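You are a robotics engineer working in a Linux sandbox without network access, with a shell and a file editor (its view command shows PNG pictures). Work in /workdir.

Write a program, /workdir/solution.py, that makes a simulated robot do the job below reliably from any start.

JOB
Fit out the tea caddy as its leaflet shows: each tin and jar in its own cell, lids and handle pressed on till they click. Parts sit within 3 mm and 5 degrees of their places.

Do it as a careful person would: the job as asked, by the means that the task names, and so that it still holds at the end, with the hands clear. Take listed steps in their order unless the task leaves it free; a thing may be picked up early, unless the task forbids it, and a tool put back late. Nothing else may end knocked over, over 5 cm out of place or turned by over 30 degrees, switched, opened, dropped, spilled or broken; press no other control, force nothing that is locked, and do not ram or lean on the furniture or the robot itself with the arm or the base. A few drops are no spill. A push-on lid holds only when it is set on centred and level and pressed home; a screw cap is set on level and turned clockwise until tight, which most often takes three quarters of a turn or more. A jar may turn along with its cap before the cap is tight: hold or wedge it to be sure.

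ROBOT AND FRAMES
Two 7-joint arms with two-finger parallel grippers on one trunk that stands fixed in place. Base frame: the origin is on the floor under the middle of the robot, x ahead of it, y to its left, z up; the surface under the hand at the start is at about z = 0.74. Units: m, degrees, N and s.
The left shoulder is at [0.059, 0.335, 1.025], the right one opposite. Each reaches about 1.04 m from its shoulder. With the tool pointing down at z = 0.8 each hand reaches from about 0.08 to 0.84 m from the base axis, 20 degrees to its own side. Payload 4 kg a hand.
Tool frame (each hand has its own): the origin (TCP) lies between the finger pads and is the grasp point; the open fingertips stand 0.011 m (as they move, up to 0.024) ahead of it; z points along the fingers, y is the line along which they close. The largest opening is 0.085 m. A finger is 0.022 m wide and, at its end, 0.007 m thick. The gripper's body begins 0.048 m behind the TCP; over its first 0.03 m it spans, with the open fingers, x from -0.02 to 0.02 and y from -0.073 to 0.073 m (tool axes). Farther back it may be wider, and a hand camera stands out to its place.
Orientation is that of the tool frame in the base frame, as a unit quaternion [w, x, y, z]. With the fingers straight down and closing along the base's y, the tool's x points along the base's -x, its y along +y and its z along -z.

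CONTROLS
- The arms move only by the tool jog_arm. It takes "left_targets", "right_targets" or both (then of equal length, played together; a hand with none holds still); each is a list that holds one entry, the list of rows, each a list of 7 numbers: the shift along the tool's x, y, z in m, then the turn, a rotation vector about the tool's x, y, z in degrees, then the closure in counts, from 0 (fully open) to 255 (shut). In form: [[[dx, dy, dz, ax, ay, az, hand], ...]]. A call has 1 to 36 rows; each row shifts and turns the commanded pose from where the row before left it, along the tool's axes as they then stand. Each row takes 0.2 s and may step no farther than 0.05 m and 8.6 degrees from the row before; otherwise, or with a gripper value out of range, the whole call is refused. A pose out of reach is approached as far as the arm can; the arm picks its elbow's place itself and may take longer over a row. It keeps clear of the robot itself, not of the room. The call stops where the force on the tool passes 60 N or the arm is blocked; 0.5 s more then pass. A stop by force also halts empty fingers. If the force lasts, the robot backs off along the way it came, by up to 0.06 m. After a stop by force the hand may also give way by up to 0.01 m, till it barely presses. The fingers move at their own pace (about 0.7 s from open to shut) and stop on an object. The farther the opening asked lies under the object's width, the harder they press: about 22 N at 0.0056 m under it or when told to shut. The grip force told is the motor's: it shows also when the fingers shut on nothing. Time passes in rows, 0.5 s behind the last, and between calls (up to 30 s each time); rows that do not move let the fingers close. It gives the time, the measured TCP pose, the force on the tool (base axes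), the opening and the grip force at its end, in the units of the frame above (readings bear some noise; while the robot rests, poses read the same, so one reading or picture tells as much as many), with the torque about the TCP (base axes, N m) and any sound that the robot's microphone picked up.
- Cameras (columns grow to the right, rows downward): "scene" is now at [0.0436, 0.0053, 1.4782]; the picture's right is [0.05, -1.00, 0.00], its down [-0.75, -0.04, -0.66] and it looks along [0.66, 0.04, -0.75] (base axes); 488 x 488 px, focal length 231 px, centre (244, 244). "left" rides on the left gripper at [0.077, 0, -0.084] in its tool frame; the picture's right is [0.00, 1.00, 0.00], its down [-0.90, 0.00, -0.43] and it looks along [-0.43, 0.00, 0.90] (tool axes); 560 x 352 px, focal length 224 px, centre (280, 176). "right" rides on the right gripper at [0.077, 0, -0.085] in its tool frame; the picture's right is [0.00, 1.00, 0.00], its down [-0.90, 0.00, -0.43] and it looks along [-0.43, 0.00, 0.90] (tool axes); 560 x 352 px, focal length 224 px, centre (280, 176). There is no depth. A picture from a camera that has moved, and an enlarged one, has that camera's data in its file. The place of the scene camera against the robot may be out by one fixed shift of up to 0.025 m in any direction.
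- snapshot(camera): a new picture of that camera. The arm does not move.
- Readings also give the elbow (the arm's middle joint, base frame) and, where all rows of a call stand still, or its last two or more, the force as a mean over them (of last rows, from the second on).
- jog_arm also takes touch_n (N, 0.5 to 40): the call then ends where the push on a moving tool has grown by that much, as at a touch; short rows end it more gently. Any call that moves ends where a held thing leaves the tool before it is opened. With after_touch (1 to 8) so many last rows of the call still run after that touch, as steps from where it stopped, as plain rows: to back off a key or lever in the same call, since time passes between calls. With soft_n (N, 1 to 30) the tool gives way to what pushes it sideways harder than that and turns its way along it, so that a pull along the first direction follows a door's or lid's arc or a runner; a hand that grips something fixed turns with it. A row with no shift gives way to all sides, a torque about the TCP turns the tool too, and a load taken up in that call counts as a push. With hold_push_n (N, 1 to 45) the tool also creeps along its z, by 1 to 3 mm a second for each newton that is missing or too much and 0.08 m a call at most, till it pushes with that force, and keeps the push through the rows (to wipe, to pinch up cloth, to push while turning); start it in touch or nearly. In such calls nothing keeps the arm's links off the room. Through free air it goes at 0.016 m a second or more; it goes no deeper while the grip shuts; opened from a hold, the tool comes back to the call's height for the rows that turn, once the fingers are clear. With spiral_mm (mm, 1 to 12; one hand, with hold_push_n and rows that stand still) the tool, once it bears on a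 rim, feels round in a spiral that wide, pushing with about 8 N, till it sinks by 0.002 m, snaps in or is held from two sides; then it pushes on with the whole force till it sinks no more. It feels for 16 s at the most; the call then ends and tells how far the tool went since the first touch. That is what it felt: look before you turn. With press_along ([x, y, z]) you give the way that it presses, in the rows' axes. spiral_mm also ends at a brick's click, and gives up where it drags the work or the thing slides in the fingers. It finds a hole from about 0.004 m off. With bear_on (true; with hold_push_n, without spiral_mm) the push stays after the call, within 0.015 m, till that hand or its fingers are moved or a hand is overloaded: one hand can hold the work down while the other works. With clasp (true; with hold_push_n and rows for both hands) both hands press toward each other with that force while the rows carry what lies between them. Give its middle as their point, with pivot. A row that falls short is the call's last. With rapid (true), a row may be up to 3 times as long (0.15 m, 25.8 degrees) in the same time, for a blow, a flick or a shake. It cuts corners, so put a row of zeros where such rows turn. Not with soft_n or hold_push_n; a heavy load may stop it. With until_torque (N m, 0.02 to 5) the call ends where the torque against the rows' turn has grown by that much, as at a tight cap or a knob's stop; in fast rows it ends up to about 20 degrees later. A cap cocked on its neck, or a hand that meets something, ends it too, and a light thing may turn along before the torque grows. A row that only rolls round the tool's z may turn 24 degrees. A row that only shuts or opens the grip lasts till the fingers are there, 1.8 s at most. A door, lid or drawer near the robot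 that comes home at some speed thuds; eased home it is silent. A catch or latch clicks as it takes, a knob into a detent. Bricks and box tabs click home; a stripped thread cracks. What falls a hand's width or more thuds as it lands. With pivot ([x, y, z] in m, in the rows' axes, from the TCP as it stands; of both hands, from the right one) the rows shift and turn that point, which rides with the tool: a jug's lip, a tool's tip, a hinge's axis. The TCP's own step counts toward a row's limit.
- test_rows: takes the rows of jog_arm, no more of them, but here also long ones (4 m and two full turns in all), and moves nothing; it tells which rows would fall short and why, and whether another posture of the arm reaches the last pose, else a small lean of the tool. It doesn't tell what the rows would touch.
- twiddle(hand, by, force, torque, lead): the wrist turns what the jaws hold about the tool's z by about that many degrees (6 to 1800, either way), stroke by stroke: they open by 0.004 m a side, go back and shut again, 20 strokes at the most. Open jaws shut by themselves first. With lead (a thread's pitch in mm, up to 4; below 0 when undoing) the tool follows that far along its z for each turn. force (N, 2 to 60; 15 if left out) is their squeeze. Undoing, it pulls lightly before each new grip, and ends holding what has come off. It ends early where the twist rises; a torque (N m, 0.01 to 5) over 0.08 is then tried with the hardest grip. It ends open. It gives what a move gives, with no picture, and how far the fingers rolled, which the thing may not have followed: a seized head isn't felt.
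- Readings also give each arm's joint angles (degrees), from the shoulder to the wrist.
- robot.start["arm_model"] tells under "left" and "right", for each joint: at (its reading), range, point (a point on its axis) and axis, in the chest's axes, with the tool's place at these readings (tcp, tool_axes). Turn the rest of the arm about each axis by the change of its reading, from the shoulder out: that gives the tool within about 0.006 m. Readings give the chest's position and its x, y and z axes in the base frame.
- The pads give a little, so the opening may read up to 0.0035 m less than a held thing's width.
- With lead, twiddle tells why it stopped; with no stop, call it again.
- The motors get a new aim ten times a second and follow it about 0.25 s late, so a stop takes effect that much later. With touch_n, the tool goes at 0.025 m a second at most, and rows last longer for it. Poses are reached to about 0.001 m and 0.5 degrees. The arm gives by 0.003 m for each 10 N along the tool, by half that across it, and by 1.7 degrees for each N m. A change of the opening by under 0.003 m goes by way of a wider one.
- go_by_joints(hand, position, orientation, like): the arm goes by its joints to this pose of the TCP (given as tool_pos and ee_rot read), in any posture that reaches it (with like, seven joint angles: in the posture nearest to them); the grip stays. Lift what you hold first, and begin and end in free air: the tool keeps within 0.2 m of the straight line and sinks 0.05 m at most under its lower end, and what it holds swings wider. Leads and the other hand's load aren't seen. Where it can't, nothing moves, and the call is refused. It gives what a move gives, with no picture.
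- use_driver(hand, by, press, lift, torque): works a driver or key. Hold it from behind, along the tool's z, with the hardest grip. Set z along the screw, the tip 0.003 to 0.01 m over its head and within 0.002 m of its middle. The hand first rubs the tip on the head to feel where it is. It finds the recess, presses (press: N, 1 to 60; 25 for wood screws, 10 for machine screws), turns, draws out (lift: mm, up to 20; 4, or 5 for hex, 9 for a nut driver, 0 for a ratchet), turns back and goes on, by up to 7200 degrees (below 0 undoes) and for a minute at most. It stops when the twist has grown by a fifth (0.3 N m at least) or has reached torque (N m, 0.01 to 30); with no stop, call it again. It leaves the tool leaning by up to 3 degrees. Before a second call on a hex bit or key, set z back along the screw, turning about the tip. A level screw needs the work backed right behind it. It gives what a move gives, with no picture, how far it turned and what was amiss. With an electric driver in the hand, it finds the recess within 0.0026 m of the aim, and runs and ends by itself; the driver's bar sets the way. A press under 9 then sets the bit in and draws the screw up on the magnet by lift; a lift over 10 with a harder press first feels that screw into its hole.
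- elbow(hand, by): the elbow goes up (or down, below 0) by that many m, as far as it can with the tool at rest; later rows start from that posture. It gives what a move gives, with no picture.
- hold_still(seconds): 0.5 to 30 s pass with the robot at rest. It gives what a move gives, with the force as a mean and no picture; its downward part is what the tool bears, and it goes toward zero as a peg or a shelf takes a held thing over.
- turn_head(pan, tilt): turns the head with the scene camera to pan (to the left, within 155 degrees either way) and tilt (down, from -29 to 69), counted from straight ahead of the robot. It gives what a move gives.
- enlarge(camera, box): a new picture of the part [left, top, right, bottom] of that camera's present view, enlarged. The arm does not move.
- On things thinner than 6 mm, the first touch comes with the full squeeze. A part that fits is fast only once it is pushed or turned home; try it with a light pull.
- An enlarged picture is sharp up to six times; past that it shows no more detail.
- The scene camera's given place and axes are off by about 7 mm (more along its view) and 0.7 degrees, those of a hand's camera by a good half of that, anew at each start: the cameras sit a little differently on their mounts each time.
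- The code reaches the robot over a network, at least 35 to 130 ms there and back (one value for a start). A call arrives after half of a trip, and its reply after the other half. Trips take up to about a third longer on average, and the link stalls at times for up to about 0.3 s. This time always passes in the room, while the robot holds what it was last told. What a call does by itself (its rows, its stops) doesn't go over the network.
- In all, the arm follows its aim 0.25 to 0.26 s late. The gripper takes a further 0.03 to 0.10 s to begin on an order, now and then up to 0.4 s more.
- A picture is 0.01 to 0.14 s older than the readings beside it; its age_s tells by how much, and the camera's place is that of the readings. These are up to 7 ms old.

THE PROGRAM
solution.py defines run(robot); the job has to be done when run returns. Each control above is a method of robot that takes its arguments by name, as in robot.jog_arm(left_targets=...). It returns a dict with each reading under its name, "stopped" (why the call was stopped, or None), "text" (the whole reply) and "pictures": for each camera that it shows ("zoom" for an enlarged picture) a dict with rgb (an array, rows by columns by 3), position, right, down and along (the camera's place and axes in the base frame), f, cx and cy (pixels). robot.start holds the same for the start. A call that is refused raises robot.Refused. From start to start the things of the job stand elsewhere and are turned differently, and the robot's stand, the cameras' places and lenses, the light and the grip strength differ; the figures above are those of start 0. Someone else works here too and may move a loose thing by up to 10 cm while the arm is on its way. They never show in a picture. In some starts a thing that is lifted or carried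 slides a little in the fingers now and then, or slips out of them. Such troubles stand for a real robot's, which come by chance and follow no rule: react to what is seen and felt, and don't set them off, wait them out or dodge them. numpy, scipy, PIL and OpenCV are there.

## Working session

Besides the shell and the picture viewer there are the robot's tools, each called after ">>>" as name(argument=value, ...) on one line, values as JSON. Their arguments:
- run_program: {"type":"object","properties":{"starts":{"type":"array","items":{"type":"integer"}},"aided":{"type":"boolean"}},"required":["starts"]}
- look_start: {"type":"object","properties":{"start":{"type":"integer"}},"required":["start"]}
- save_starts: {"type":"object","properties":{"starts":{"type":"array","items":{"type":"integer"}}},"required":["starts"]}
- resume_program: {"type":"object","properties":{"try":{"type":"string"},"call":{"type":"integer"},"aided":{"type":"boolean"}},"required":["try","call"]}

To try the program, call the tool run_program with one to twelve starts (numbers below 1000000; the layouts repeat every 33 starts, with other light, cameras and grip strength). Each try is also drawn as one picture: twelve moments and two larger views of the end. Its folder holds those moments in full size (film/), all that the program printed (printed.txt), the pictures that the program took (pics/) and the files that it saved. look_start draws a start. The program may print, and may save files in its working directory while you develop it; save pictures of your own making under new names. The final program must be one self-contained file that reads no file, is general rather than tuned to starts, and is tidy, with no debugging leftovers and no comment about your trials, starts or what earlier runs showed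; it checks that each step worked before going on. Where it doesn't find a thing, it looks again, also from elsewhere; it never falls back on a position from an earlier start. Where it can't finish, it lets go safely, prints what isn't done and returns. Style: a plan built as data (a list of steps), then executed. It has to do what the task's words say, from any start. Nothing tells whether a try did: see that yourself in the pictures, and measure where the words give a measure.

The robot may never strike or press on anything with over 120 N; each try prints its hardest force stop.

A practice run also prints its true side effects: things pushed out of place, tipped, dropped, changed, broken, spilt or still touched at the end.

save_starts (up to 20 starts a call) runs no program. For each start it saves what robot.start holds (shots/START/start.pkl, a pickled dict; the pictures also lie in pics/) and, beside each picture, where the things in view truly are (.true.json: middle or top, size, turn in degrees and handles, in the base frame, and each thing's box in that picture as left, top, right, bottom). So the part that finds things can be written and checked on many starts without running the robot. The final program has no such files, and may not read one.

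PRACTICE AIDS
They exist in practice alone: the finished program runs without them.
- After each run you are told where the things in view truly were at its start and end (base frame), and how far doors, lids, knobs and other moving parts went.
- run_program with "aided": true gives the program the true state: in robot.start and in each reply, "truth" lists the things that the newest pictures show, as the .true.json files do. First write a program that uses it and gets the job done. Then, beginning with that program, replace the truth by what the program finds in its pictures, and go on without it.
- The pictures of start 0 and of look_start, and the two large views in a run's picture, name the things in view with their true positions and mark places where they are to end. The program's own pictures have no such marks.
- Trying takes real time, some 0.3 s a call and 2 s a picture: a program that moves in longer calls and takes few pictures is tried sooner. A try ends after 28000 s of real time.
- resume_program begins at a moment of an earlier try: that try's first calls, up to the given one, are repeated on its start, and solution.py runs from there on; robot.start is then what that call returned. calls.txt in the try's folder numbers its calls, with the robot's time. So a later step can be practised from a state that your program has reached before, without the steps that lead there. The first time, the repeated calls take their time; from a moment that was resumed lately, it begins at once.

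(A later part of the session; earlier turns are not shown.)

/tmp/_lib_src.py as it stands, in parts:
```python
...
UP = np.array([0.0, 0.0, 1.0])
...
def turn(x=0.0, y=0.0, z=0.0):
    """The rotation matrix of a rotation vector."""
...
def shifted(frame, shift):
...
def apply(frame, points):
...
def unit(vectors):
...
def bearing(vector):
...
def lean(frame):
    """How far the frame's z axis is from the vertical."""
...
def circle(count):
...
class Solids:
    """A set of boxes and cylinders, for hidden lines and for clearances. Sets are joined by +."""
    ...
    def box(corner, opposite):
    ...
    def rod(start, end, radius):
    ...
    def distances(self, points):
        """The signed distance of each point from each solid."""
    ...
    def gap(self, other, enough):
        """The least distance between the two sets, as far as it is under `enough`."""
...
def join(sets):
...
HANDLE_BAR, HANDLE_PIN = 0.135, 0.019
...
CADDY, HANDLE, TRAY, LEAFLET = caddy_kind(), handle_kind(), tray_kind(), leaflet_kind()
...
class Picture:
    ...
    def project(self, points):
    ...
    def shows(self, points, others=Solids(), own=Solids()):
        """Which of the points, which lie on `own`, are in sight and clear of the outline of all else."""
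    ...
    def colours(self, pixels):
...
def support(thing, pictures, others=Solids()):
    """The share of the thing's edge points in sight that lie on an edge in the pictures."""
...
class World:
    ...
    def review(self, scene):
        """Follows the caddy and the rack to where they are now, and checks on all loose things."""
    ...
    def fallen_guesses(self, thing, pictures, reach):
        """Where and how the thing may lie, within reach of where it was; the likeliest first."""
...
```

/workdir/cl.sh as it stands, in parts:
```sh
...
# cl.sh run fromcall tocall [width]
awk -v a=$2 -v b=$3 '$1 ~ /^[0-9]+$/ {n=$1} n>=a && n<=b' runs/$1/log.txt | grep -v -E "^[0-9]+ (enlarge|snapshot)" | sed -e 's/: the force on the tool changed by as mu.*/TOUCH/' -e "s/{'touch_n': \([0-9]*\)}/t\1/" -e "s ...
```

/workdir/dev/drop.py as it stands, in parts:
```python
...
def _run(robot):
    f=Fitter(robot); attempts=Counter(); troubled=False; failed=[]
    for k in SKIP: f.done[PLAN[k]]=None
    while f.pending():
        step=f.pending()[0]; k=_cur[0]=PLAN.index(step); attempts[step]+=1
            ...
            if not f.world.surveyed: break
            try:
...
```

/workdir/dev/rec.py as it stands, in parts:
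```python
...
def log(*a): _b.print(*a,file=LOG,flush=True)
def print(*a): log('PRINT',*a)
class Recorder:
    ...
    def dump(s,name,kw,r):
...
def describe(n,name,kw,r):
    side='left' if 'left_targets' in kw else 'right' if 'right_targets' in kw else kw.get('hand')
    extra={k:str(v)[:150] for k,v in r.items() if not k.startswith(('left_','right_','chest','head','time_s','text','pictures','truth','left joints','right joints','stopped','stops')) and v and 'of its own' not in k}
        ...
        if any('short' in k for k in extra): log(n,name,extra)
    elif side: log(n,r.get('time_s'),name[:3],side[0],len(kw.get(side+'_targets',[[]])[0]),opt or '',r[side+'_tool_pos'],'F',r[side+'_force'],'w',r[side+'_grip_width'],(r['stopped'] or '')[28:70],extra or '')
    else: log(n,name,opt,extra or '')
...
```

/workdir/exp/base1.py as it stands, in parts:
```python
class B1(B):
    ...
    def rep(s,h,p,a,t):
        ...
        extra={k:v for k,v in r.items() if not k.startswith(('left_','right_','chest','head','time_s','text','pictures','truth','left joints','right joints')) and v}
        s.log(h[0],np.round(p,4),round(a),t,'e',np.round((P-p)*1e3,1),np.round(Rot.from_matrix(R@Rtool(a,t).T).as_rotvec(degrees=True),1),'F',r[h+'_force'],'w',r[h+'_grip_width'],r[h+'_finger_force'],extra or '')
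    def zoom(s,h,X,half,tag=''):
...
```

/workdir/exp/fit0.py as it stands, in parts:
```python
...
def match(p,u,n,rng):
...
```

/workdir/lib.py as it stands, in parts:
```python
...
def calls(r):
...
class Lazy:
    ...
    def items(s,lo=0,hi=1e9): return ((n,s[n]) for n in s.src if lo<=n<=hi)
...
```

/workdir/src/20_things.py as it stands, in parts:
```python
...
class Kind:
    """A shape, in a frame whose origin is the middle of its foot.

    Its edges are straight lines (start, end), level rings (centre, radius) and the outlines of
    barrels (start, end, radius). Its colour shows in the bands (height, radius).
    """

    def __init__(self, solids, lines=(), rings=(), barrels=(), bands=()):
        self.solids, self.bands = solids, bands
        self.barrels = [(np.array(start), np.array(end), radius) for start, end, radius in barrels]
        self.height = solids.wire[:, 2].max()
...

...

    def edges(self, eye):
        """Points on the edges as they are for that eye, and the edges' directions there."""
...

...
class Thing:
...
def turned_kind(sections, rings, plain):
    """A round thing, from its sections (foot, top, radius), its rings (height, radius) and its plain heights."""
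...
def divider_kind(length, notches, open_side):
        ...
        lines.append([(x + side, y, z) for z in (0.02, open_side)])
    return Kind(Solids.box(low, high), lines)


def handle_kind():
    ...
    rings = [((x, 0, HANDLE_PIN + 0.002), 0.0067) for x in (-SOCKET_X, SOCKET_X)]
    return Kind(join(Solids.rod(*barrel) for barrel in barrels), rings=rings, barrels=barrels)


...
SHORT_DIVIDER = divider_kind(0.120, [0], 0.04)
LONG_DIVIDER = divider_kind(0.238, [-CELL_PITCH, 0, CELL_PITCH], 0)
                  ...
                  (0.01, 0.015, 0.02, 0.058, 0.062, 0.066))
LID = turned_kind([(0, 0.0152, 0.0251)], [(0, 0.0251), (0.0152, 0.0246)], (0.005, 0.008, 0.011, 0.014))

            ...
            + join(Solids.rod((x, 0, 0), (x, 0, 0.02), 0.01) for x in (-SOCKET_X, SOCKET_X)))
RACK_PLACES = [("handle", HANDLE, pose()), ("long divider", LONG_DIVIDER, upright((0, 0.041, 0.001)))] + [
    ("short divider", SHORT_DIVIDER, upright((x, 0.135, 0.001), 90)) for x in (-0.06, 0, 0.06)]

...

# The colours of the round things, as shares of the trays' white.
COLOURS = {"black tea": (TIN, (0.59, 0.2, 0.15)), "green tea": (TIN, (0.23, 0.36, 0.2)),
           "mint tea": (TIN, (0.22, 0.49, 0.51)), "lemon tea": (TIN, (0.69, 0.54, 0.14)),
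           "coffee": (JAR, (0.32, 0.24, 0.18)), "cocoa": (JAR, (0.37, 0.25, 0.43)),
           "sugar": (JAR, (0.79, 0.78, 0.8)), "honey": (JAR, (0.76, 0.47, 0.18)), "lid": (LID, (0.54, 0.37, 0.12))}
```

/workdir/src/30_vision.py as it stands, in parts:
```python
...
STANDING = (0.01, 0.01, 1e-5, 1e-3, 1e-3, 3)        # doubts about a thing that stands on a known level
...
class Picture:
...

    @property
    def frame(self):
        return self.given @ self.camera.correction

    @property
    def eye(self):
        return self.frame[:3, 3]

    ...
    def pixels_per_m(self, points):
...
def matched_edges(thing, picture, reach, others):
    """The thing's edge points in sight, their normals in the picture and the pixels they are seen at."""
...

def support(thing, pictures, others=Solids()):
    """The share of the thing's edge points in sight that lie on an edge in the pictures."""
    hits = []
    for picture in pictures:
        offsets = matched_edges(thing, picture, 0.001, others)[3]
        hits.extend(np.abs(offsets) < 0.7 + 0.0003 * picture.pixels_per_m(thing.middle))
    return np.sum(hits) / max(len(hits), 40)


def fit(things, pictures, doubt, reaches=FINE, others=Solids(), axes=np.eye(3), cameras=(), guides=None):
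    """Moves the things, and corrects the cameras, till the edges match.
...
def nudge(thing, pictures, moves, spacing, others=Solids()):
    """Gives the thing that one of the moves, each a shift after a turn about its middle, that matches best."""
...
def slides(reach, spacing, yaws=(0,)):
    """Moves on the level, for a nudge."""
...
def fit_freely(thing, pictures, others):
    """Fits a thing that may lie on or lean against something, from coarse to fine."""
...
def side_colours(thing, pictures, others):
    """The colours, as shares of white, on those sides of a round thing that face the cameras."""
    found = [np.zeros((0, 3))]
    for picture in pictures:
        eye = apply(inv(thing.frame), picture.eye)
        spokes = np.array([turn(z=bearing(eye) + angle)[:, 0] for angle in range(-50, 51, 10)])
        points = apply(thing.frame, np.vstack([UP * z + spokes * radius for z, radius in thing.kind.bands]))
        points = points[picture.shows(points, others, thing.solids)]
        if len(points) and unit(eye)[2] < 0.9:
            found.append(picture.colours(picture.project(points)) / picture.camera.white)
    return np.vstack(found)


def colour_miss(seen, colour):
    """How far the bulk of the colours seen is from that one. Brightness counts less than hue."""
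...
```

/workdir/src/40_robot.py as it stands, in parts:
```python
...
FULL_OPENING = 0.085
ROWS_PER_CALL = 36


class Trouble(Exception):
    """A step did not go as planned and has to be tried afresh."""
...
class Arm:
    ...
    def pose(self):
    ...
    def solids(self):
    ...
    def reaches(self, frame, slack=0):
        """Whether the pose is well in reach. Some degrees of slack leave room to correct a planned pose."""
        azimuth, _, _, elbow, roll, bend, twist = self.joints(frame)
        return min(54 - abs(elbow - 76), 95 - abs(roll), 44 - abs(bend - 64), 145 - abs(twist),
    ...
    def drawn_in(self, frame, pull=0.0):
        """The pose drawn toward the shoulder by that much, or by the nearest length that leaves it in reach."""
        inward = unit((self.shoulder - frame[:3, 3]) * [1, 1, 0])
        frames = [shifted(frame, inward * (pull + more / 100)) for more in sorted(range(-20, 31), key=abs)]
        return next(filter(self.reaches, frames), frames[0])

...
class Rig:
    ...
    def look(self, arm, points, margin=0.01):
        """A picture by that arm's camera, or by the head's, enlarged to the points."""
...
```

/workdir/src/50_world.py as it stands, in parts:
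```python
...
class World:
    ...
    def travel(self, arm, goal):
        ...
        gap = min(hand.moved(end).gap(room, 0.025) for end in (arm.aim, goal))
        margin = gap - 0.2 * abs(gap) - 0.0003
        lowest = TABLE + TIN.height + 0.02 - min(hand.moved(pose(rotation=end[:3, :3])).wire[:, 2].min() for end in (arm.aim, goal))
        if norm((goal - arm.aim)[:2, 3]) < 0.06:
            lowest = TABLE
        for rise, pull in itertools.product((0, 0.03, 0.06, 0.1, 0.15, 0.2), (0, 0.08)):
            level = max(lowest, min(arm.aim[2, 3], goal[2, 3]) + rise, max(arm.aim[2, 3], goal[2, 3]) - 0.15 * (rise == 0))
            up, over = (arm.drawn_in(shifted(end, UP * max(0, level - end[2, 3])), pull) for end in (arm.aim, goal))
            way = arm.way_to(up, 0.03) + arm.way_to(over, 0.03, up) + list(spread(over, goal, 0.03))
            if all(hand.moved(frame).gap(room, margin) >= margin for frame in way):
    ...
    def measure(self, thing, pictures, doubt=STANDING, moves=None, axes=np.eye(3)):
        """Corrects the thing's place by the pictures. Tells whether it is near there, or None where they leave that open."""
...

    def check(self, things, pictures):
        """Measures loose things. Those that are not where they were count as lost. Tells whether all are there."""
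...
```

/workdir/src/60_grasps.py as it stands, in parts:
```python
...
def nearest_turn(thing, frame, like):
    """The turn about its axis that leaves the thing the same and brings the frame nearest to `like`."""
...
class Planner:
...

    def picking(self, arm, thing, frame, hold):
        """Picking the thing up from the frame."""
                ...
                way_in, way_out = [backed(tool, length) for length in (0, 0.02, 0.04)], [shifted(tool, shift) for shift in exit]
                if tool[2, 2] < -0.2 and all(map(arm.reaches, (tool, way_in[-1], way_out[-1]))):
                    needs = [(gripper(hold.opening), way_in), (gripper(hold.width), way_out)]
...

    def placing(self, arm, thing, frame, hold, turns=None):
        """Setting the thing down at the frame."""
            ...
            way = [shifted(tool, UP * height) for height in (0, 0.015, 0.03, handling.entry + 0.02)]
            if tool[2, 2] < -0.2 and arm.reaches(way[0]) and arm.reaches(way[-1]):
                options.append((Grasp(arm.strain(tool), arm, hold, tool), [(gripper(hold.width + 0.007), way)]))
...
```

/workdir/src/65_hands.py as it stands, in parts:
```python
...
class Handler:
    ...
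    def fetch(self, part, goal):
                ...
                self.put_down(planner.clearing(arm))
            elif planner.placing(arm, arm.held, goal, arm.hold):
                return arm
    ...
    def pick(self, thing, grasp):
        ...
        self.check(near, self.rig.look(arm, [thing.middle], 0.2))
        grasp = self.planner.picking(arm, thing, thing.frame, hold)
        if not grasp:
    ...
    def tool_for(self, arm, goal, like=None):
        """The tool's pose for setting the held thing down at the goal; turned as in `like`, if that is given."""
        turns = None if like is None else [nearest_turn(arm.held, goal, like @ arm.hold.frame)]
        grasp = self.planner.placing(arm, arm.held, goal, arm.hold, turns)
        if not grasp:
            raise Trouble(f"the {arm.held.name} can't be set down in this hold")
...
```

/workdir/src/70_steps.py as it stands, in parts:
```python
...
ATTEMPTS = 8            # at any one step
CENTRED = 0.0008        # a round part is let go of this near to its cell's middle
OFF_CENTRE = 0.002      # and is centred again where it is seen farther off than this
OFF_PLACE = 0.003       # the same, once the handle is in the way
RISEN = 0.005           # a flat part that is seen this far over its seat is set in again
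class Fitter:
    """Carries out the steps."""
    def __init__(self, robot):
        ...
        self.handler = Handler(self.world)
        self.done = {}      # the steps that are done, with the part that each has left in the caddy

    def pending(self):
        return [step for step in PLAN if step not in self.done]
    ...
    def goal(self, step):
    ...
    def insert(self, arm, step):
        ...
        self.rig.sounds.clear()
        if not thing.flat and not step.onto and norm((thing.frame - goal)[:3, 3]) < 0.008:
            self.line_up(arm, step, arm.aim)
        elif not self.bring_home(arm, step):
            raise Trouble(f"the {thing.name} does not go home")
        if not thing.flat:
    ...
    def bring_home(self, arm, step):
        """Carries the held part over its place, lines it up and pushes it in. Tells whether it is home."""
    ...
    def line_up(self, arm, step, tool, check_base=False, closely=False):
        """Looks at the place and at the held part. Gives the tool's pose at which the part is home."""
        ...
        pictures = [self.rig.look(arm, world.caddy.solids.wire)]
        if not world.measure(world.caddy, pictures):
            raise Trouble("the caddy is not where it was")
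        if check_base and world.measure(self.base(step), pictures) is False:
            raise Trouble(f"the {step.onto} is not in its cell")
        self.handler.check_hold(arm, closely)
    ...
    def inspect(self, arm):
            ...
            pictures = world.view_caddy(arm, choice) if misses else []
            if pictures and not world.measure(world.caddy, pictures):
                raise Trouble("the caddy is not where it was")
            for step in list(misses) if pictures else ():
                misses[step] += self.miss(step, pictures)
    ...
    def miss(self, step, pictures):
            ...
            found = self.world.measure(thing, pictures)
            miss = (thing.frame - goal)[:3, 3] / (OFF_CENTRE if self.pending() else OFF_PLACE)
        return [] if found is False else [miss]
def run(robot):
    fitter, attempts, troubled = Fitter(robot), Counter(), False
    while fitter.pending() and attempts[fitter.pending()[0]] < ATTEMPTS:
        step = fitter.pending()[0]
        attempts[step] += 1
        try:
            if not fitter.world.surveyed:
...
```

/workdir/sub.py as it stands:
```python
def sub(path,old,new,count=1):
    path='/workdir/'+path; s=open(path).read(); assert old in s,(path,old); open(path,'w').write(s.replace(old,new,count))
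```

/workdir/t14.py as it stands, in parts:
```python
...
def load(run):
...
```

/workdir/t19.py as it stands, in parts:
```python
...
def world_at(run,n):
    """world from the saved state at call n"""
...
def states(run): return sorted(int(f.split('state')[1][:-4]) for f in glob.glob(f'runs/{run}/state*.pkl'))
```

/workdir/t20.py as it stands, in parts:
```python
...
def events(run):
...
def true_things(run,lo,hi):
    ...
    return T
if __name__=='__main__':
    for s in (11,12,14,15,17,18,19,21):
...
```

```bash
cd /workdir; python - <<'E'
from sub import sub
sub('src/40_robot.py','''        frames = [shifted(frame, inward * (pull + more / 100)) for more in sorted(range(-20, 31), key=abs)]
        return next(filter(self.reaches, frames), frames[0])''','''        frames = [shifted(frame, inward * (pull + more / 100)) for more in sorted(range(-20, 31), key=abs)]
        return next(filter(self.reaches, frames), frames[0])''')
sub('src/40_robot.py','''ROWS_PER_CALL = 36
''','''ROWS_PER_CALL = 36
SLACK = 4               # degrees by which a planned pose may be corrected past the limits it was planned in
''')
sub('src/40_robot.py','''"""Whether the pose is well in reach. Some degrees of slack leave room to correct a planned pose."""
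        ''','')
sub('src/50_world.py','''        margin = gap - 0.2 * abs(gap) - 0.0003
''','''        wide = gap - 0.2 * abs(gap) - 0.0003
''')
sub('src/50_world.py','''        for rise, pull in itertools.product((0, 0.03, 0.06, 0.1, 0.15, 0.2), (0, 0.08)):
            level = max(lowest, min(arm.aim[2, 3], goal[2, 3]) + rise, max(arm.aim[2, 3], goal[2, 3]) - 0.15 * (rise == 0))
            up, over = (arm.drawn_in(shifted(end, UP * max(0, level - end[2, 3])), pull) for end in (arm.aim, goal))
''','''        for margin, rise, pull in itertools.product((wide, min(wide, 0.0005)), (0, 0.03, 0.06, 0.1, 0.15, 0.2), (0, 0.08)):
            level = max(lowest, min(arm.aim[2, 3], goal[2, 3]) + rise, max(arm.aim[2, 3], goal[2, 3]) - 0.15 * (rise == 0))
            up, over = (arm.drawn_in(shifted(end, UP * max(0, level - end[2, 3])), pull) if pull or level > end[2, 3] else end
                        for end in (arm.aim, goal))
''')
sub('src/60_grasps.py','''    def picking(self, arm, thing, frame, hold):''','''    def picking(self, arm, thing, frame, hold, slack=0):''')
sub('src/60_grasps.py','''if tool[2, 2] < -0.2 and all(map(arm.reaches, (tool, way_in[-1], way_out[-1]))):''','''if tool[2, 2] < -0.2 and all(arm.reaches(stop, slack) for stop in (tool, way_in[-1], way_out[-1])):''')
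sub('src/60_grasps.py','''    def placing(self, arm, thing, frame, hold, turns=None):''','''    def placing(self, arm, thing, frame, hold, slack=0, turns=None):''')
sub('src/60_grasps.py','''arm.reaches(way[0]) and arm.reaches(way[-1]):''','''arm.reaches(way[0], slack) and arm.reaches(way[-1], slack):''')
sub('src/65_hands.py','''            elif planner.placing(arm, arm.held, goal, arm.hold):''','''            elif planner.placing(arm, arm.held, goal, arm.hold, SLACK / 2):''')
sub('src/65_hands.py','''grasp = self.planner.picking(arm, thing, thing.frame, hold)''','''grasp = self.planner.picking(arm, thing, thing.frame, hold) or self.planner.picking(arm, thing, thing.frame, hold, SLACK)''')
sub('src/65_hands.py','''        turns = None if like is None else [nearest_turn(arm.held, goal, like @ arm.hold.frame)]
        grasp = self.planner.placing(arm, arm.held, goal, arm.hold, turns)
''','''        leeway = (SLACK / 2, None) if like is None else (SLACK, [nearest_turn(arm.held, goal, like @ arm.hold.frame)])
        grasp = self.planner.placing(arm, arm.held, goal, arm.hold, *leeway)
''')
# caddy check
sub('src/70_steps.py','''        if not world.measure(world.caddy, pictures):
            raise Trouble("the caddy is not where it was")
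        if check_base''','''        if not world.measure(world.caddy, pictures):
            pictures = [self.rig.look(None, world.caddy.solids.wire)]
            world.check_caddy(pictures)
        if check_base''')
sub('src/70_steps.py','''            if pictures and not world.measure(world.caddy, pictures):
                raise Trouble("the caddy is not where it was")
''','''            world.check_caddy(pictures)
''')
sub('src/50_world.py','''    def check(self, things, pictures):''','''    def check_caddy(self, pictures):
        if self.measure(self.caddy, pictures) is False:
            raise Trouble("the caddy is not where it was")

    def check(self, things, pictures):''')
sub('src/70_steps.py','''        if not thing.flat and not step.onto and norm((thing.frame - goal)[:3, 3]) < 0.008:
            self.line_up(arm, step, arm.aim)
        elif not self.bring_home(arm, step):
''','''        in_cell = not thing.flat and not step.onto and norm((thing.frame - goal)[:3, 3]) < 0.008
        if not in_cell and not self.bring_home(arm, step):
''')
sub('src/70_steps.py','''OFF_CENTRE = 0.002      # and is centred again where it is seen farther off than this
OFF_PLACE = 0.003       # the same, once the handle is in the way''','''OFF_CENTRE = 0.0023     # and is centred again where it is seen farther off than this
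OFF_PLACE = 0.003       # the same, after several attempts or once the handle is in the way''')
sub('src/70_steps.py','''(OFF_CENTRE if self.pending() else OFF_PLACE)''','''(OFF_CENTRE if self.pending() and self.attempts[step] < 4 else OFF_PLACE)''')
sub('src/70_steps.py','''        self.done = {}      # the steps that are done, with the part that each has left in the caddy
''','''        self.done = {}      # the steps that are done, with the part that each has left in the caddy
        self.attempts = Counter()
''')
sub('src/70_steps.py','''    fitter, attempts, troubled = Fitter(robot), Counter(), False
    while fitter.pending() and attempts[fitter.pending()[0]] < ATTEMPTS:
        step = fitter.pending()[0]
        attempts[step] += 1
''','''    fitter, troubled = Fitter(robot), False
    while fitter.pending() and fitter.attempts[fitter.pending()[0]] < ATTEMPTS:
        step = fitter.pending()[0]
        fitter.attempts[step] += 1
''')
E
sed -i 's/f=Fitter(robot); attempts=Counter();/f=Fitter(robot); attempts=f.attempts;/' dev/drop.py; ./mk.sh; grep -n "def reaches" -A6 src/40_robot.py
```

```text
95:    def reaches(self, frame, slack=0):
96-        azimuth, _, _, elbow, roll, bend, twist = self.joints(frame)
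97-        return min(54 - abs(elbow - 76), 95 - abs(roll), 44 - abs(bend - 64), 145 - abs(twist),
98-                   55 - abs(azimuth * self.sign + 15)) > -slack
99-
100-    def strain(self, frame):
101-        """A cost that grows toward the limits of reach."""
```

```bash
cd /workdir; cat > t21.py <<'E'
# colours of flat things, true poses from the saved states
from t20 import *
def face(kind):
    if kind is HANDLE: return np.vstack([circle(8)[:,[2,0,1]]*.0102+(x,0,HANDLE_BAR) for x in np.linspace(-.035,.035,8)])
    h=kind.solids.halves[0]; return np.array([(x,y,z) for x in np.linspace(-h[0]+.008,h[0]-.008,10) for y in (-.0024,.0024) for z in (.008,.02,.032)])
for run in sys.argv[1:]:
    S=states(run)
    for k,(a,b) in enumerate(zip([0]+S,S)):
        if k>12: break
        st=pickle.load(open(f'runs/{run}/state{b}.pkl','rb'))
        if k and not any(x[2] in('SHORT_DIVIDER','LONG_DIVIDER') and lean(x[3])>30 for x in st['world']['loose']): continue
        w,P=world_at(run,b)
        for t in w.loose:
            if not t.flat or (k and lean(t.frame)<30): continue
            out=[]
            for n,p in P.items(a,b):
                pts=apply(t.frame,face(t.kind)); pts=pts[p.shows(pts,w.solids(t),t.solids)]
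                if len(pts)>8:
                    c=np.median(p.colours(p.project(pts))/p.camera.white,0); out.append(f"{p.camera.name[0]} {unit(c).round(2)} {norm(c):.2f} s{support(t,[p],w.solids(t)):.1f}")
            print(run[-2:],b,t.name[:5],round(lean(t.frame)),(t.middle*1000).round(),' | '.join(out[-4:]))
E
python t21.py 018_start12 018_start14 018_start19 018_start18 2>&1 | sed -e 's/0\././g' -e 's/  */ /g' | cut -c1-190 | awk '!s[$1 $3 $4 $5 $6]++'
```

```text
12 43 handl 0 [741. 408. 817.] s [.79 .49 .37] .51 s.9
12 43 long 0 [70. 408. 766.] s [.69 .58 .43] .89 s1.0 | s [.69 .58 .43] .91 s.9
12 43 short 0 [606. 349. 766.] s [.68 .58 .45] .93 s.8 | s [.68 .58 .44] .98 s.8 | r [.69 .58 .44] .97 s.5
12 43 short 0 [606. 409. 766.] s [.68 .58 .44] .84 s.8 | s [.69 .58 .44] .91 s.8
12 43 short 0 [606. 469. 766.] s [.69 .58 .43] .85 s.8 | s [.69 .58 .44] .86 s.8
12 83 short 90 [443. 7. 752.] s [.66 .59 .47] 1.51 s.7 | l [.67 .58 .46] 1.00 s.8 | l [.65 .59 .48] 1.64 s1.0
12 152 short 90 [443. 68. 752.] s [.66 .59 .47] 1.51 s.8
12 210 short 90 [444. 67. 752.] s [.66 .59 .47] 1.50 s.8
12 266 short 90 [444. 65. 752.] s [.66 .59 .47] 1.49 s.8
12 337 short 90 [444. 63. 752.] s [.66 .59 .47] 1.45 s.7
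12 353 short 90 [443. 62. 752.] r [.66 .58 .47] 1.11 s1.0 | r [.67 .58 .46] .84 s.9
14 41 handl 0 [741. 41. 817.] s [.77 .51 .38] .54 s.9
14 41 long 0 [70. 41. 766.] s [.69 .58 .42] .92 s.9 | s [.69 .58 .43] .94 s.8
14 41 short 0 [606. 35. 766.] s [.68 .59 .44] .83 s.2 | s [.68 .59 .44] .87 s.8 | s [.68 .59 .44] .87 s.7 | l [.68 .59 .44] .88 s.4
14 41 short 0 [606. 41. 766.] s [.68 .58 .44] .85 s.7 | s [.68 .58 .44] .83 s.7 | l [.69 .59 .43] .84 s.4
14 41 short 0 [606. 47. 766.] s [.68 .59 .44] .84 s.8 | s [.68 .59 .44] .84 s.7
14 79 short 89 [789. 156. 753.] s [.56 .57 .6 ] 1.78 s.5 | l [.59 .57 .57] .95 s1.0 | l [.62 .57 .53] .87 s.9 | l [.69 .58 .42] .67 s.9
14 155 short 89 [788. 157. 753.] s [.56 .57 .6 ] 1.78 s.9 | s [.56 .57 .6 ] 1.77 s.8
14 217 long 90 [65. 414. 765.] s [.66 .59 .46] 1.42 s.6 | l [.66 .59 .46] 1.37 s.9 | l [.67 .59 .46] 1.09 s.8 | l [.65 .59 .48] 1.49 s.9
19 42 handl 0 [741. 36. 817.] s [.77 .51 .39] .56 s.9
19 42 long 0 [70. 36. 766.] s [.69 .58 .43] .95 s1.0 | s [.69 .58 .43] .96 s1.0 | r [.66 .58 .47] 1.25 s.6
19 42 short 0 [606. 30. 766.] s [.68 .58 .45] 1.01 s.8 | r [.68 .59 .44] .99 s.9 | r [.68 .58 .45] 1.03 s.6 | l [.68 .58 .44] .94 s.7
19 42 short 0 [606. 36. 766.] s [.68 .58 .44] .95 s.8 | s [.68 .58 .44] .95 s.8 | r [.69 .58 .42] .86 s.9 | l [.7 .58 .41] .85 s.8
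19 42 short 0 [607. 42. 766.] s [.68 .59 .44] .93 s.9 | s [.69 .58 .44] .95 s.9 | l [.7 .58 .42] .83 s.2
19 80 short 85 [585. 245. 751.] s [.66 .59 .46] 1.54 s1.0 | s [.66 .59 .47] 1.54 s.9 | l [.66 .59 .47] 1.67 s1.0 | l [.65 .58 .49] 1.72 s.8
19 242 long 105 [785. 124. 749.] s [.57 .57 .6 ] 1.55 s.9 | s [.57 .57 .6 ] 1.56 s.9 | l [.56 .57 .6 ] 1.48 s.9 | l [.56 .57 .61] 1.83 s.8
18 42 handl 0 [741. 36. 817.] s [.76 .51 .4 ] .58 s.8
18 42 long 0 [70. 36. 766.] s [.68 .59 .44] .98 s.9 | s [.68 .59 .44] .97 s.8
18 42 short 0 [606. 30. 766.] s [.67 .58 .45] 1.03 s.8 | s [.68 .58 .45] 1.03 s.9
18 42 short 0 [606. 36. 766.] s [.68 .58 .45] .93 s.9 | s [.68 .58 .45] .95 s.9
18 42 short 0 [606. 42. 766.] s [.68 .59 .45] .95 s.9 | s [.68 .58 .44] .96 s.8
18 189 short 68 [791. -62. 761.] r [.73 .55 .42] .79 s.5 | r [.59 .57 .57] 1.45 s.5
18 198 short 68 [787. -59. 761.] 
18 248 long 88 [653. 384. 766.] s [.66 .59 .46] 1.49 s.9 | l [.67 .58 .46] 1.50 s.9 | l [.68 .59 .44] 1.06 s1.0 | l [.67 .59 .46] 1.46 s.9
```

```bash
cd /workdir; python - <<'E'
from sub import sub
sub('src/30_vision.py','''def support(thing, pictures, others=Solids()):
    """The share of the thing's edge points in sight that lie on an edge in the pictures."""
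    hits = []
    for picture in pictures:
        offsets = matched_edges(thing, picture, 0.001, others)[3]
        hits.extend(np.abs(offsets) < 0.7 + 0.0003 * picture.pixels_per_m(thing.middle))
    return np.sum(hits) / max(len(hits), 40)
''','''def edge_hits(thing, pictures, others):
    """For each of the thing's edge points in sight, whether it lies on an edge in the pictures."""
    hits = []
    for picture in pictures:
        offsets = matched_edges(thing, picture, 0.001, others)[3]
        hits.extend(np.abs(offsets) < 0.7 + 0.0003 * picture.pixels_per_m(thing.middle))
    return hits


def support(thing, pictures, others=Solids()):
    hits = edge_hits(thing, pictures, others)
    return sum(hits) / max(len(hits), 40)


def evidence(thing, pictures, others):
    """Hits less misses. Of two poses that both fit, this favours the one that explains more."""
    return sum(1 if hit else -1 for hit in edge_hits(thing, pictures, others))
''')
sub('src/30_vision.py','''    """The colours, as shares of white, on those sides of a round thing that face the cameras."""
    found = [np.zeros((0, 3))]
    for picture in pictures:
        eye = apply(inv(thing.frame), picture.eye)
        spokes = np.array([turn(z=bearing(eye) + angle)[:, 0] for angle in range(-50, 51, 10)])
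        points = apply(thing.frame, np.vstack([UP * z + spokes * radius for z, radius in thing.kind.bands]))
        points = points[picture.shows(points, others, thing.solids)]
        if len(points) and unit(eye)[2] < 0.9:
            found.append(picture.colours(picture.project(points)) / picture.camera.white)
    return np.vstack(found)
''','''    """The colours, as shares of white, on those sides of the thing that face the cameras."""
    found = [np.zeros((0, 3))]
    for picture in pictures:
        points = apply(thing.frame, thing.kind.skin(apply(inv(thing.frame), picture.eye)))
        points = points[picture.shows(points, others, thing.solids)]
        if len(points):
            found.append(picture.colours(picture.project(points)) / picture.camera.white)
    return np.vstack(found)
''')
sub('src/20_things.py','''    barrels (start, end, radius). Its colour shows in the bands (height, radius).
    """

    def __init__(self, solids, lines=(), rings=(), barrels=(), bands=()):
        self.solids, self.bands = solids, bands
''','''    barrels (start, end, radius). Its colour shows in the bands (height, radius) or at the spots.
    """

    def __init__(self, solids, lines=(), rings=(), barrels=(), bands=(), spots=()):
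        self.solids, self.bands, self.spots = solids, bands, np.reshape(spots, (-1, 3))
''')
sub('src/20_things.py','''    def edges(self, eye):''','''    def skin(self, eye):
        """Points at which that eye may see its colour."""
        spokes = np.array([turn(z=bearing(eye) + angle)[:, 0] for angle in range(-50, 51, 10)])
        return np.vstack([self.spots] + [UP * z + spokes * radius for z, radius in self.bands if abs(unit(eye)[2]) < 0.9])

    def edges(self, eye):''')
sub('src/20_things.py','''    return Kind(Solids.box(low, high), lines)
''','''    spots = list(itertools.product(np.linspace(-0.43, 0.43, 10) * length, (low[1], high[1]), (0.008, 0.02, 0.032)))
    return Kind(Solids.box(low, high), lines, spots=spots)
''')
sub('src/20_things.py','''    return Kind(join(Solids.rod(*barrel) for barrel in barrels), rings=rings, barrels=barrels)
''','''    spots = [circle(8)[:, ::-1] * 0.0102 + (x, 0, HANDLE_BAR) for x in np.linspace(-0.035, 0.035, 8)]
    return Kind(join(Solids.rod(*barrel) for barrel in barrels), rings=rings, barrels=barrels, spots=spots)
''')
sub('src/20_things.py','''LID = turned_kind([(0, 0.0152, 0.0251)], [(0, 0.0251), (0.0152, 0.0246)],''','''LID = turned_kind([(0, 0.0152, 0.0251)], [(0, 0.0251), (0, 0.0223), (0.0152, 0.0246)],''')
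sub('src/20_things.py','''    @property
    def flat(self):
        return not self.kind.bands
''','''    @property
    def flat(self):
        return not self.kind.bands

    def turned_over(self):
        return replace(self, frame=self.frame @ pose(UP * self.kind.height, turn(x=180)))
''')
sub('src/20_things.py','''# The colours of the round things, as shares of the trays' white.
''','''# The colours of the things, as shares of the trays' white.
FLAT_COLOURS = {SHORT_DIVIDER: (0.8, 0.7, 0.54), LONG_DIVIDER: (0.8, 0.7, 0.54), HANDLE: (0.43, 0.28, 0.21)}
''')
E
cat > t22.py <<'E'
# all hypotheses of each EXAMINE event, with their measures
from t20 import *
import time
def hyps(w,guess,pictures):
    others,ground=w.solids(),w.ground(); out=[]
    starts=[guess]+[s for p in pictures for s in w.fallen_guesses(guess,[p],.05)[:2]]
    for k,start in enumerate(starts):
      for flip in (0,1):
        level=start.turned_over() if flip else replace(start); tilted=replace(level)
        nudge(level,pictures,slides(.021,.003,range(-8,9,2)),.003,others); fit([level],pictures,STANDING,others=others); fit_freely(tilted,pictures,others)
        for f,lv in ((level,1),(tilted,0)):
            seen=side_colours(f,pictures,others); col=FLAT_COLOURS[f.kind] if f.flat else COLOURS[f.name][1]
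            out.append(dict(frame=f.frame,mid=f.middle,lean=lean(f.frame),k=k,flip=flip,level=lv,gap=f.solids.gap(others+ground,.01),core=(others+ground).distances(f.solids.frames[:,:3,3]).min(),
              sup=support(f,pictures,others),sups=[support(f,[p],others) for p in pictures],ev=evidence(f,pictures,others),col=colour_miss(seen,col),nseen=len(seen)))
    return out
def setup(e):
    w,P=world_at(e['run'],e['state']); scene=[P[n] for n in e['scene']]
    try: w.review(scene)
    except Trouble: pass
    kind=next((t.kind for t in w.was_held+w.lost if t.name==e['name']),None) or {'short divider':SHORT_DIVIDER,'long divider':LONG_DIVIDER,'handle':HANDLE}.get(e['name']) or COLOURS[e['name']][0]
    return w,P,scene,kind
if __name__=='__main__':
  res=[]
  for run in sys.argv[2:]:
    seen=[]
    for e in events(run):
        if not e['pics'] or any(x['name']==e['name'] and norm(x['mid']-e['mid'])<.03 for x in seen) or sum(x['name']==e['name'] for x in seen)>5: continue
        seen.append(e); t0=time.time(); w,P,scene,kind=setup(e); pics=[P[n] for n in e['pics']]
        probe=Thing(e['name'],kind,pose(e['mid']-UP*kind.height/2)); g=w.fallen_guesses(probe,scene,.02)
        guess=g[0] if g else probe
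        e['hyps']=hyps(w,guess,pics); e['truth']=[x for x in true_things(run,e['scene'][0],e['pics'][-1]) if e['name'] in x['name']]
        res.append(e); pickle.dump(res,open(sys.argv[1],'wb')); print(run,e['name'],round(time.time()-t0),flush=True)
E
export OMP_NUM_THREADS=1 OPENBLAS_NUM_THREADS=1; (python t22.py /tmp/h1.pkl 018_start11 018_start14 018_start17 018_start19 018_start21 019_start50 > /tmp/h1.txt 2>&1 &) ; sleep 3; timeout 570 python t22.py /tmp/h2.pkl 018_start12 018_start15 018_start18 > /tmp/h2.txt 2>&1; tail -3 /tmp/h1.txt /tmp/h2.txt; wc -l /tmp/h?.txt
```

```text
  49 /tmp/h1.txt
  41 /tmp/h2.txt
  90 totaltail: option used in invalid context -- 3
```

```bash
cd /workdir; pgrep -af t22; tail -n 2 /tmp/h1.txt; tail -n 2 /tmp/h2.txt; cat > t23.py <<'E'
from lib import *
E=pickle.load(open('/tmp/h1.pkl','rb'))+pickle.load(open('/tmp/h2.pkl','rb'))
for e in E:
    T=[x for x in e['truth'] if not (x['tilt']<3 and 'divider' in x['name'])]
    H=[h for h in e['hyps'] if -.003<h['gap']<.004 and h['core']>.001]
    near=min((norm(x['centre']-e['mid']) for x in T),default=9)
    if not H: 
        if near<.06: print(e['run'][-2:],e['name'][:6],'NONE though near')
        continue
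    h=max(H,key=lambda h:h['ev']+4*h['level']); x=min(T,key=lambda x:norm(x['centre']-h['mid']),default=None)
    err=norm(x['centre']-h['mid'])*1000 if x else 999
    print('OK ' if err<5 and abs(h['lean']-x['tilt'])<8 else 'BAD' if near<.06 else ' - ',e['run'][-2:],f"{e['name'][:6]:6s} n{len(e['pics'])} err {err:3.0f} lean {h['lean']:3.0f}/{x and x['tilt']} sup {h['sup']:.2f} ev {h['ev']:4d} col {h['col']:.3f} ({h['nseen']})",np.round(h['sups'],1))
E
python t23.py | sort -s -k1,1
```

```text
018_start21 handle 18
019_start50 lemon tea 13
018_start18 lid 12
018_start18 lid 13
 -  11 short  n1 err 138 lean   0/90 sup 1.00 ev   76 col 0.062 (40) [1.]
 -  11 short  n3 err 290 lean  93/90 sup 0.86 ev   88 col 0.100 (0) [0.8 0.9 0.8]
 -  11 mint t n3 err 253 lean 180/90 sup 0.38 ev  -23 col 0.323 (170) [0.2 0.5 0.2]
 -  11 mint t n3 err 275 lean 180/90 sup 0.39 ev  -26 col 0.423 (91) [0.2 0.4 0.4]
 -  11 lid    n3 err 299 lean  90/0 sup 0.57 ev   14 col 0.223 (16) [0.  0.  0.6]
 -  11 mint t n3 err 378 lean  83/90 sup 0.58 ev   34 col 0.100 (0) [0.6 0.8 0.4]
 -  11 lid    n3 err 190 lean 100/0 sup 0.56 ev   25 col 0.279 (88) [0.7 0.2 0.4]
 -  11 lid    n3 err 266 lean   0/0 sup 0.39 ev  -40 col 0.299 (88) [0.6 0.2 0.2]
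 -  11 lid    n3 err 258 lean  90/0 sup 0.34 ev  -57 col 0.236 (88) [0.5 0.3 0.1]
 -  11 coffee n3 err 416 lean  92/90 sup 0.68 ev   46 col 0.146 (90) [0.8 0.4 0.6]
 -  11 honey  n3 err  85 lean 111/72 sup 0.52 ev    7 col 0.293 (183) [0.5 0.6 0.4]
 -  11 honey  n3 err 367 lean 180/72 sup 0.31 ev  -45 col 0.278 (117) [0.5 0.3 0.1]
 -  11 honey  n3 err 220 lean 180/72 sup 0.58 ev   11 col 0.358 (44) [0.4 0.4 0.2]
 -  11 handle n3 err 999 lean  92/None sup 0.28 ev  -54 col 0.100 (0) [0.  0.2 0.4]
 -  14 short  n3 err 197 lean  90/84 sup 0.82 ev   73 col 0.148 (29) [0.4 0.9 0.9]
 -  14 sugar  n3 err 316 lean 180/90 sup 0.25 ev  -56 col 0.075 (108) [0.3 0.2 0.2]
 -  14 handle n3 err 999 lean  87/None sup 0.86 ev  350 col 0.151 (67) [0.8 0.9 0.9]
 -  17 short  n3 err 118 lean   0/83 sup 0.42 ev  -25 col 0.227 (28) [0.1 0.  0.7]
 -  19 long d n2 err 253 lean   7/44 sup 0.60 ev   59 col 0.176 (55) [0.5 0.7]
 -  21 short  n3 err 171 lean   0/94 sup 0.48 ev   -5 col 0.114 (36) [0.6 0.1 0.4]
 -  21 short  n3 err 245 lean  90/94 sup 0.87 ev   82 col 0.100 (0) [0.8 0.4 0.9]
 -  21 sugar  n3 err 200 lean  90/76 sup 0.50 ev    0 col 0.181 (99) [0.4 0.5 0.3]
 -  21 sugar  n3 err 194 lean  90/76 sup 0.59 ev   57 col 0.096 (99) [0.8 0.6 0.4]
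 -  21 sugar  n3 err 367 lean  90/76 sup 0.26 ev  -74 col 0.035 (131) [0.4 0.3 0.1]
 -  21 honey  n3 err 678 lean  90/0 sup 0.39 ev  -41 col 0.172 (178) [0.5 0.2 0.4]
 -  21 honey  n3 err 669 lean  90/0 sup 0.47 ev  -11 col 0.172 (146) [0.2 0.6 0.5]
 -  21 honey  n3 err 278 lean  90/0 sup 0.50 ev    3 col 0.291 (99) [0.3 0.8 0.4]
 -  21 honey  n2 err 659 lean  90/0 sup 0.46 ev   -8 col 0.159 (114) [0.5 0.5]
 -  21 honey  n2 err 711 lean 180/0 sup 0.62 ev   17 col 0.174 (97) [0.4 0.6]
 -  21 honey  n3 err 292 lean  25/0 sup 0.71 ev   53 col 0.196 (83) [0.7 0.8 0.6]
 -  21 handle n3 err 999 lean  88/None sup 0.52 ev   12 col 0.334 (79) [0.3 0.7 0.6]
 -  12 handle n3 err 999 lean  92/None sup 0.45 ev   -7 col 0.100 (0) [0.  0.4 0.3]
 -  12 handle n3 err 999 lean  86/None sup 0.25 ev  -28 col 0.100 (0) [0.  0.1 0.2]
 -  12 handle n3 err 999 lean 109/None sup 0.26 ev  -28 col 0.100 (0) [0.  0.1 0.2]
 -  12 handle n3 err 999 lean  88/None sup 0.36 ev  -93 col 0.256 (92) [0.4 0.4 0.3]
 -  12 handle n3 err 999 lean  86/None sup 0.27 ev -185 col 0.224 (60) [0.1 0.3 0.4]
 -  12 handle n3 err 999 lean  88/None sup 0.36 ev  -86 col 0.109 (40) [0.3 0.3 0.4]
 -  12 coffee n3 err 61969 lean  90/23 sup 0.40 ev  -30 col 0.108 (183) [0.2 0.5 0.5]
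 -  12 coffee n3 err 61959 lean 107/23 sup 0.47 ev   -9 col 0.134 (128) [0.5 0.4 0.5]
 -  12 coffee n3 err 62051 lean  84/23 sup 0.34 ev  -59 col 0.183 (165) [0.3 0.3 0.4]
 -  12 coffee n3 err 61993 lean  83/23 sup 0.74 ev   27 col 0.149 (45) [0.4 0.2 0.4]
 -  15 sugar  n3 err 239 lean   0/90 sup 0.42 ev  -18 col 0.345 (75) [0.3 0.4 0.4]
 -  15 sugar  n3 err 369 lean 115/90 sup 0.66 ev   40 col 0.054 (64) [0.6 0.7 0. ]
 -  15 sugar  n3 err 190 lean  90/90 sup 0.33 ev  -76 col 0.168 (170) [0.3 0.5 0.2]
 -  15 handle n3 err 999 lean  92/None sup 0.41 ev  -72 col 0.090 (74) [0.2 0.3 0.6]
 -  15 handle n3 err 999 lean  88/None sup 0.38 ev  -52 col 0.100 (0) [0.2 0.4 0.5]
 -  15 handle n3 err 999 lean  94/None sup 0.41 ev  -14 col 0.100 (0) [0.  0.4 0.4]
 -  18 short  n3 err 233 lean 180/90 sup 0.45 ev  -12 col 0.143 (35) [0.  0.2 0.6]
 -  18 short  n3 err 441 lean  67/90 sup 0.92 ev   62 col 0.143 (28) [0.5 0.5 0.8]
 -  18 lemon  n3 err  48 lean  90/90 sup 0.35 ev  -47 col 0.099 (231) [0.5 0.2 0.4]
 -  18 lemon  n3 err 242 lean  90/90 sup 0.49 ev   -3 col 0.212 (184) [0.4 0.2 0.6]
 -  18 lemon  n3 err 392 lean  29/90 sup 0.23 ev -186 col 0.472 (88) [0.2 0.1 0.3]
 -  18 lemon  n3 err 270 lean 157/90 sup 0.10 ev    3 col 0.395 (27) [0.1 0.  0. ]
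 -  18 lemon  n3 err 443 lean 180/90 sup 0.28 ev  -61 col 0.299 (176) [0.  0.3 0.5]
 -  18 lid    n3 err 148 lean   0/10 sup 0.59 ev   34 col 0.383 (79) [0.7 0.5 0.3]
BAD 11 mint t n3 err  18 lean  90/90 sup 0.46 ev  -15 col 0.138 (176) [0.4 0.  0.5]
BAD 11 lid    n2 err 131 lean  90/0 sup 0.00 ev    0 col 0.100 (0) [0. 0.]
BAD 11 lid    n3 err 112 lean  90/0 sup 0.28 ev   -1 col 0.240 (10) [0.  0.  0.3]
BAD 11 honey  n3 err  32 lean  90/72 sup 0.35 ev  -85 col 0.182 (198) [0.3 0.4 0.4]
BAD 11 honey  n3 err  20 lean 180/72 sup 0.36 ev  -31 col 0.075 (104) [0.4 0.2 0.3]
BAD 11 honey  n3 err  39 lean  97/72 sup 0.50 ev   -2 col 0.246 (184) [0.4 0.6 0.5]
BAD 14 long d n3 err  71 lean 180/90 sup 0.55 ev   33 col 0.143 (78) [0.7 0.6 0.2]
BAD 21 mint t n2 err  37 lean  92/90 sup 0.87 ev   39 col 0.117 (109) [0.5 0.6]
BAD 12 short  n2 err  51 lean   0/90 sup 0.88 ev  144 col 0.037 (67) [0.9 0.9]
BAD 15 short  n2 err 105 lean   0/90 sup 0.63 ev   22 col 0.130 (34) [0.3 0.8]
BAD 15 long d n1 err  38 lean 180/44 sup 0.80 ev   88 col 0.125 (23) [0.8]
BAD 18 lemon  n3 err 120 lean 180/90 sup 0.24 ev  -35 col 0.238 (151) [0.  0.3 0.1]
BAD 18 lid    n3 err   6 lean   0/10 sup 0.51 ev    4 col 0.076 (88) [0.5 0.6 0.5]
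OK  11 cocoa  n1 err   1 lean  90/90 sup 0.87 ev   40 col 0.086 (49) [0.9]
OK  14 black  n3 err   2 lean  97/97 sup 0.76 ev   96 col 0.071 (192) [0.7 0.8 0.7]
OK  14 sugar  n2 err   2 lean  90/90 sup 0.92 ev  124 col 0.048 (132) [0.9 0.9]
OK  14 honey  n3 err   1 lean  90/90 sup 0.94 ev  183 col 0.058 (126) [0.9 0.4 0.9]
OK  19 short  n3 err   0 lean  85/85 sup 0.87 ev  130 col 0.049 (66) [1.  0.3 0.8]
OK  19 black  n3 err   2 lean  90/90 sup 0.80 ev  103 col 0.078 (205) [0.8 0.5 0.8]
OK  19 mint t n3 err   2 lean  90/90 sup 0.83 ev  137 col 0.111 (263) [0.8 0.8 0.9]
OK  19 coffee n3 err   1 lean  90/90 sup 0.88 ev  147 col 0.063 (105) [0.9 0.2 0.9]
OK  50 lemon  n3 err   2 lean  90/90 sup 0.64 ev   80 col 0.084 (261) [0.7 0.5 0.6]
OK  12 short  n3 err   0 lean  90/90 sup 0.92 ev  110 col 0.026 (53) [0.8 0.  1. ]
OK  12 black  n3 err   2 lean  90/90 sup 0.73 ev   80 col 0.052 (253) [0.8 0.7 0.7]
OK  12 mint t n3 err   1 lean  89/90 sup 0.74 ev  115 col 0.078 (264) [0.7 0.8 0.7]
OK  12 cocoa  n3 err   1 lean  89/90 sup 0.75 ev  114 col 0.061 (198) [0.7 0.8 0.8]
OK  12 honey  n3 err   2 lean  91/90 sup 0.87 ev  170 col 0.045 (151) [0.9 0.8 0.9]
OK  15 black  n3 err   2 lean  90/90 sup 0.78 ev  113 col 0.062 (229) [0.8 0.8 0.8]
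OK  15 mint t n3 err   1 lean  90/90 sup 0.74 ev   93 col 0.113 (176) [0.8 0.2 0.8]
OK  15 lid    n3 err   1 lean 166/166 sup 0.99 ev  233 col 0.073 (38) [1. 1. 1.]
OK  15 coffee n2 err   1 lean  90/90 sup 0.92 ev  130 col 0.069 (132) [0.9 0.9]
OK  15 cocoa  n3 err   0 lean  90/90 sup 0.95 ev  118 col 0.076 (112) [1.  0.2 0.9]
OK  15 sugar  n3 err   1 lean  90/90 sup 0.93 ev  116 col 0.041 (115) [0.9 0.  0.9]
OK  18 long d n3 err   1 lean  88/89 sup 0.94 ev  307 col 0.028 (55) [0.9 1.  0.9]
```

```bash
cd /workdir; cat > t24.py <<'E'
# real slips: where, and how the part came to rest
from lib import *
import re
for d in sorted(sum((glob.glob(f'/workdir/runs/{p}_*') for p in sys.argv[1:]),[])):
    if not os.path.exists(d+'/log.txt'): continue
    C={n:(name,kw,r) for n,name,kw,r in calls(d)}; n=0
    for l in open(d+'/log.txt'):
        m=re.match(r'(\d+) ',l)
        if m: n=int(m[1])
        m=re.match(r'!! TROUBLE the (.*) slipped out',l)
        if not m: continue
        name,kw,r=C[n]; side='left' if 'left_targets' in kw else 'right' if 'right_targets' in kw else kw.get('hand')
        g=next(k for k in range(n,0,-1) if isinstance(C[k][2],dict) and C[k][2].get(side+'_finger_force',99)<5)+1
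        while side+'_tool_pos' not in C[g][2]: g+=1
        dp=np.subtract(r[side+'_tool_pos'],C[g][2][side+'_tool_pos'])*1000; x=None
        for k in range(n+1,n+25):
            T=[y for y in (C.get(k,(0,0,{}))[2].get('truth') or []) if m[1] in y['name'] and 'centre' in y] if isinstance(C.get(k,(0,0,0))[2],dict) else []
            if T:
                y=max(T,key=lambda y:y['tilt']*10-norm(np.subtract(y['centre'],r[side+'_tool_pos']))); x=y if not x or y['tilt']>=x['tilt'] else x
        print(d[-11:],f"{m[1]:14s} after {r['time_s']-C[g][2]['time_s']:4.1f}s up {dp[2]:4.0f} across {norm(dp[:2]):4.0f}",x and (x['centre'],x['tilt']))
E
python t24.py 015 016 017 019; ls -d runs/01[5679]_* | wc -l
```

```text
/016_start0 long divider   after  1.2s up   22 across    1 ([0.416, 0.425, 0.906], 59)
/016_start5 short divider  after  1.4s up   29 across    1 ([0.606, 0.472, 0.766], 0)
/017_start8 long divider   after  3.0s up   24 across    1 ([0.705, 0.463, 0.766], 0)
/017_start8 sugar          after  2.2s up   30 across    1 ([0.721, 0.135, 0.776], 0)
019_start46 sugar          after  2.4s up   29 across    1 ([0.447, -0.261, 0.806], 0)
019_start50 long divider   after  2.1s up   23 across    2 ([0.699, 0.41, 0.766], 0)
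019_start50 green tea      after  0.0s up    0 across    0 ([0.568, -0.248, 0.848], 1)
019_start50 lemon tea      after  6.9s up  119 across  197 ([0.582, -0.098, 0.769], 90)
019_start50 lemon tea      after  0.0s up    0 across    0 ([0.581, -0.099, 0.77], 90)
019_start52 short divider  after  1.4s up   29 across    0 ([0.604, 0.301, 0.797], 0)
019_start52 lemon tea      after -1.6s up    0 across    1 ([0.933, -0.281, 0.813], 0)
019_start54 lemon tea      after  3.2s up   52 across    1 ([0.556, -0.135, 0.847], 0)
019_start56 short divider  after  0.0s up    0 across    0 ([0.605, 0.35, 0.766], 1)
019_start56 sugar          after  3.4s up   61 across    2 ([0.448, -0.07, 0.765], 90)
28
```

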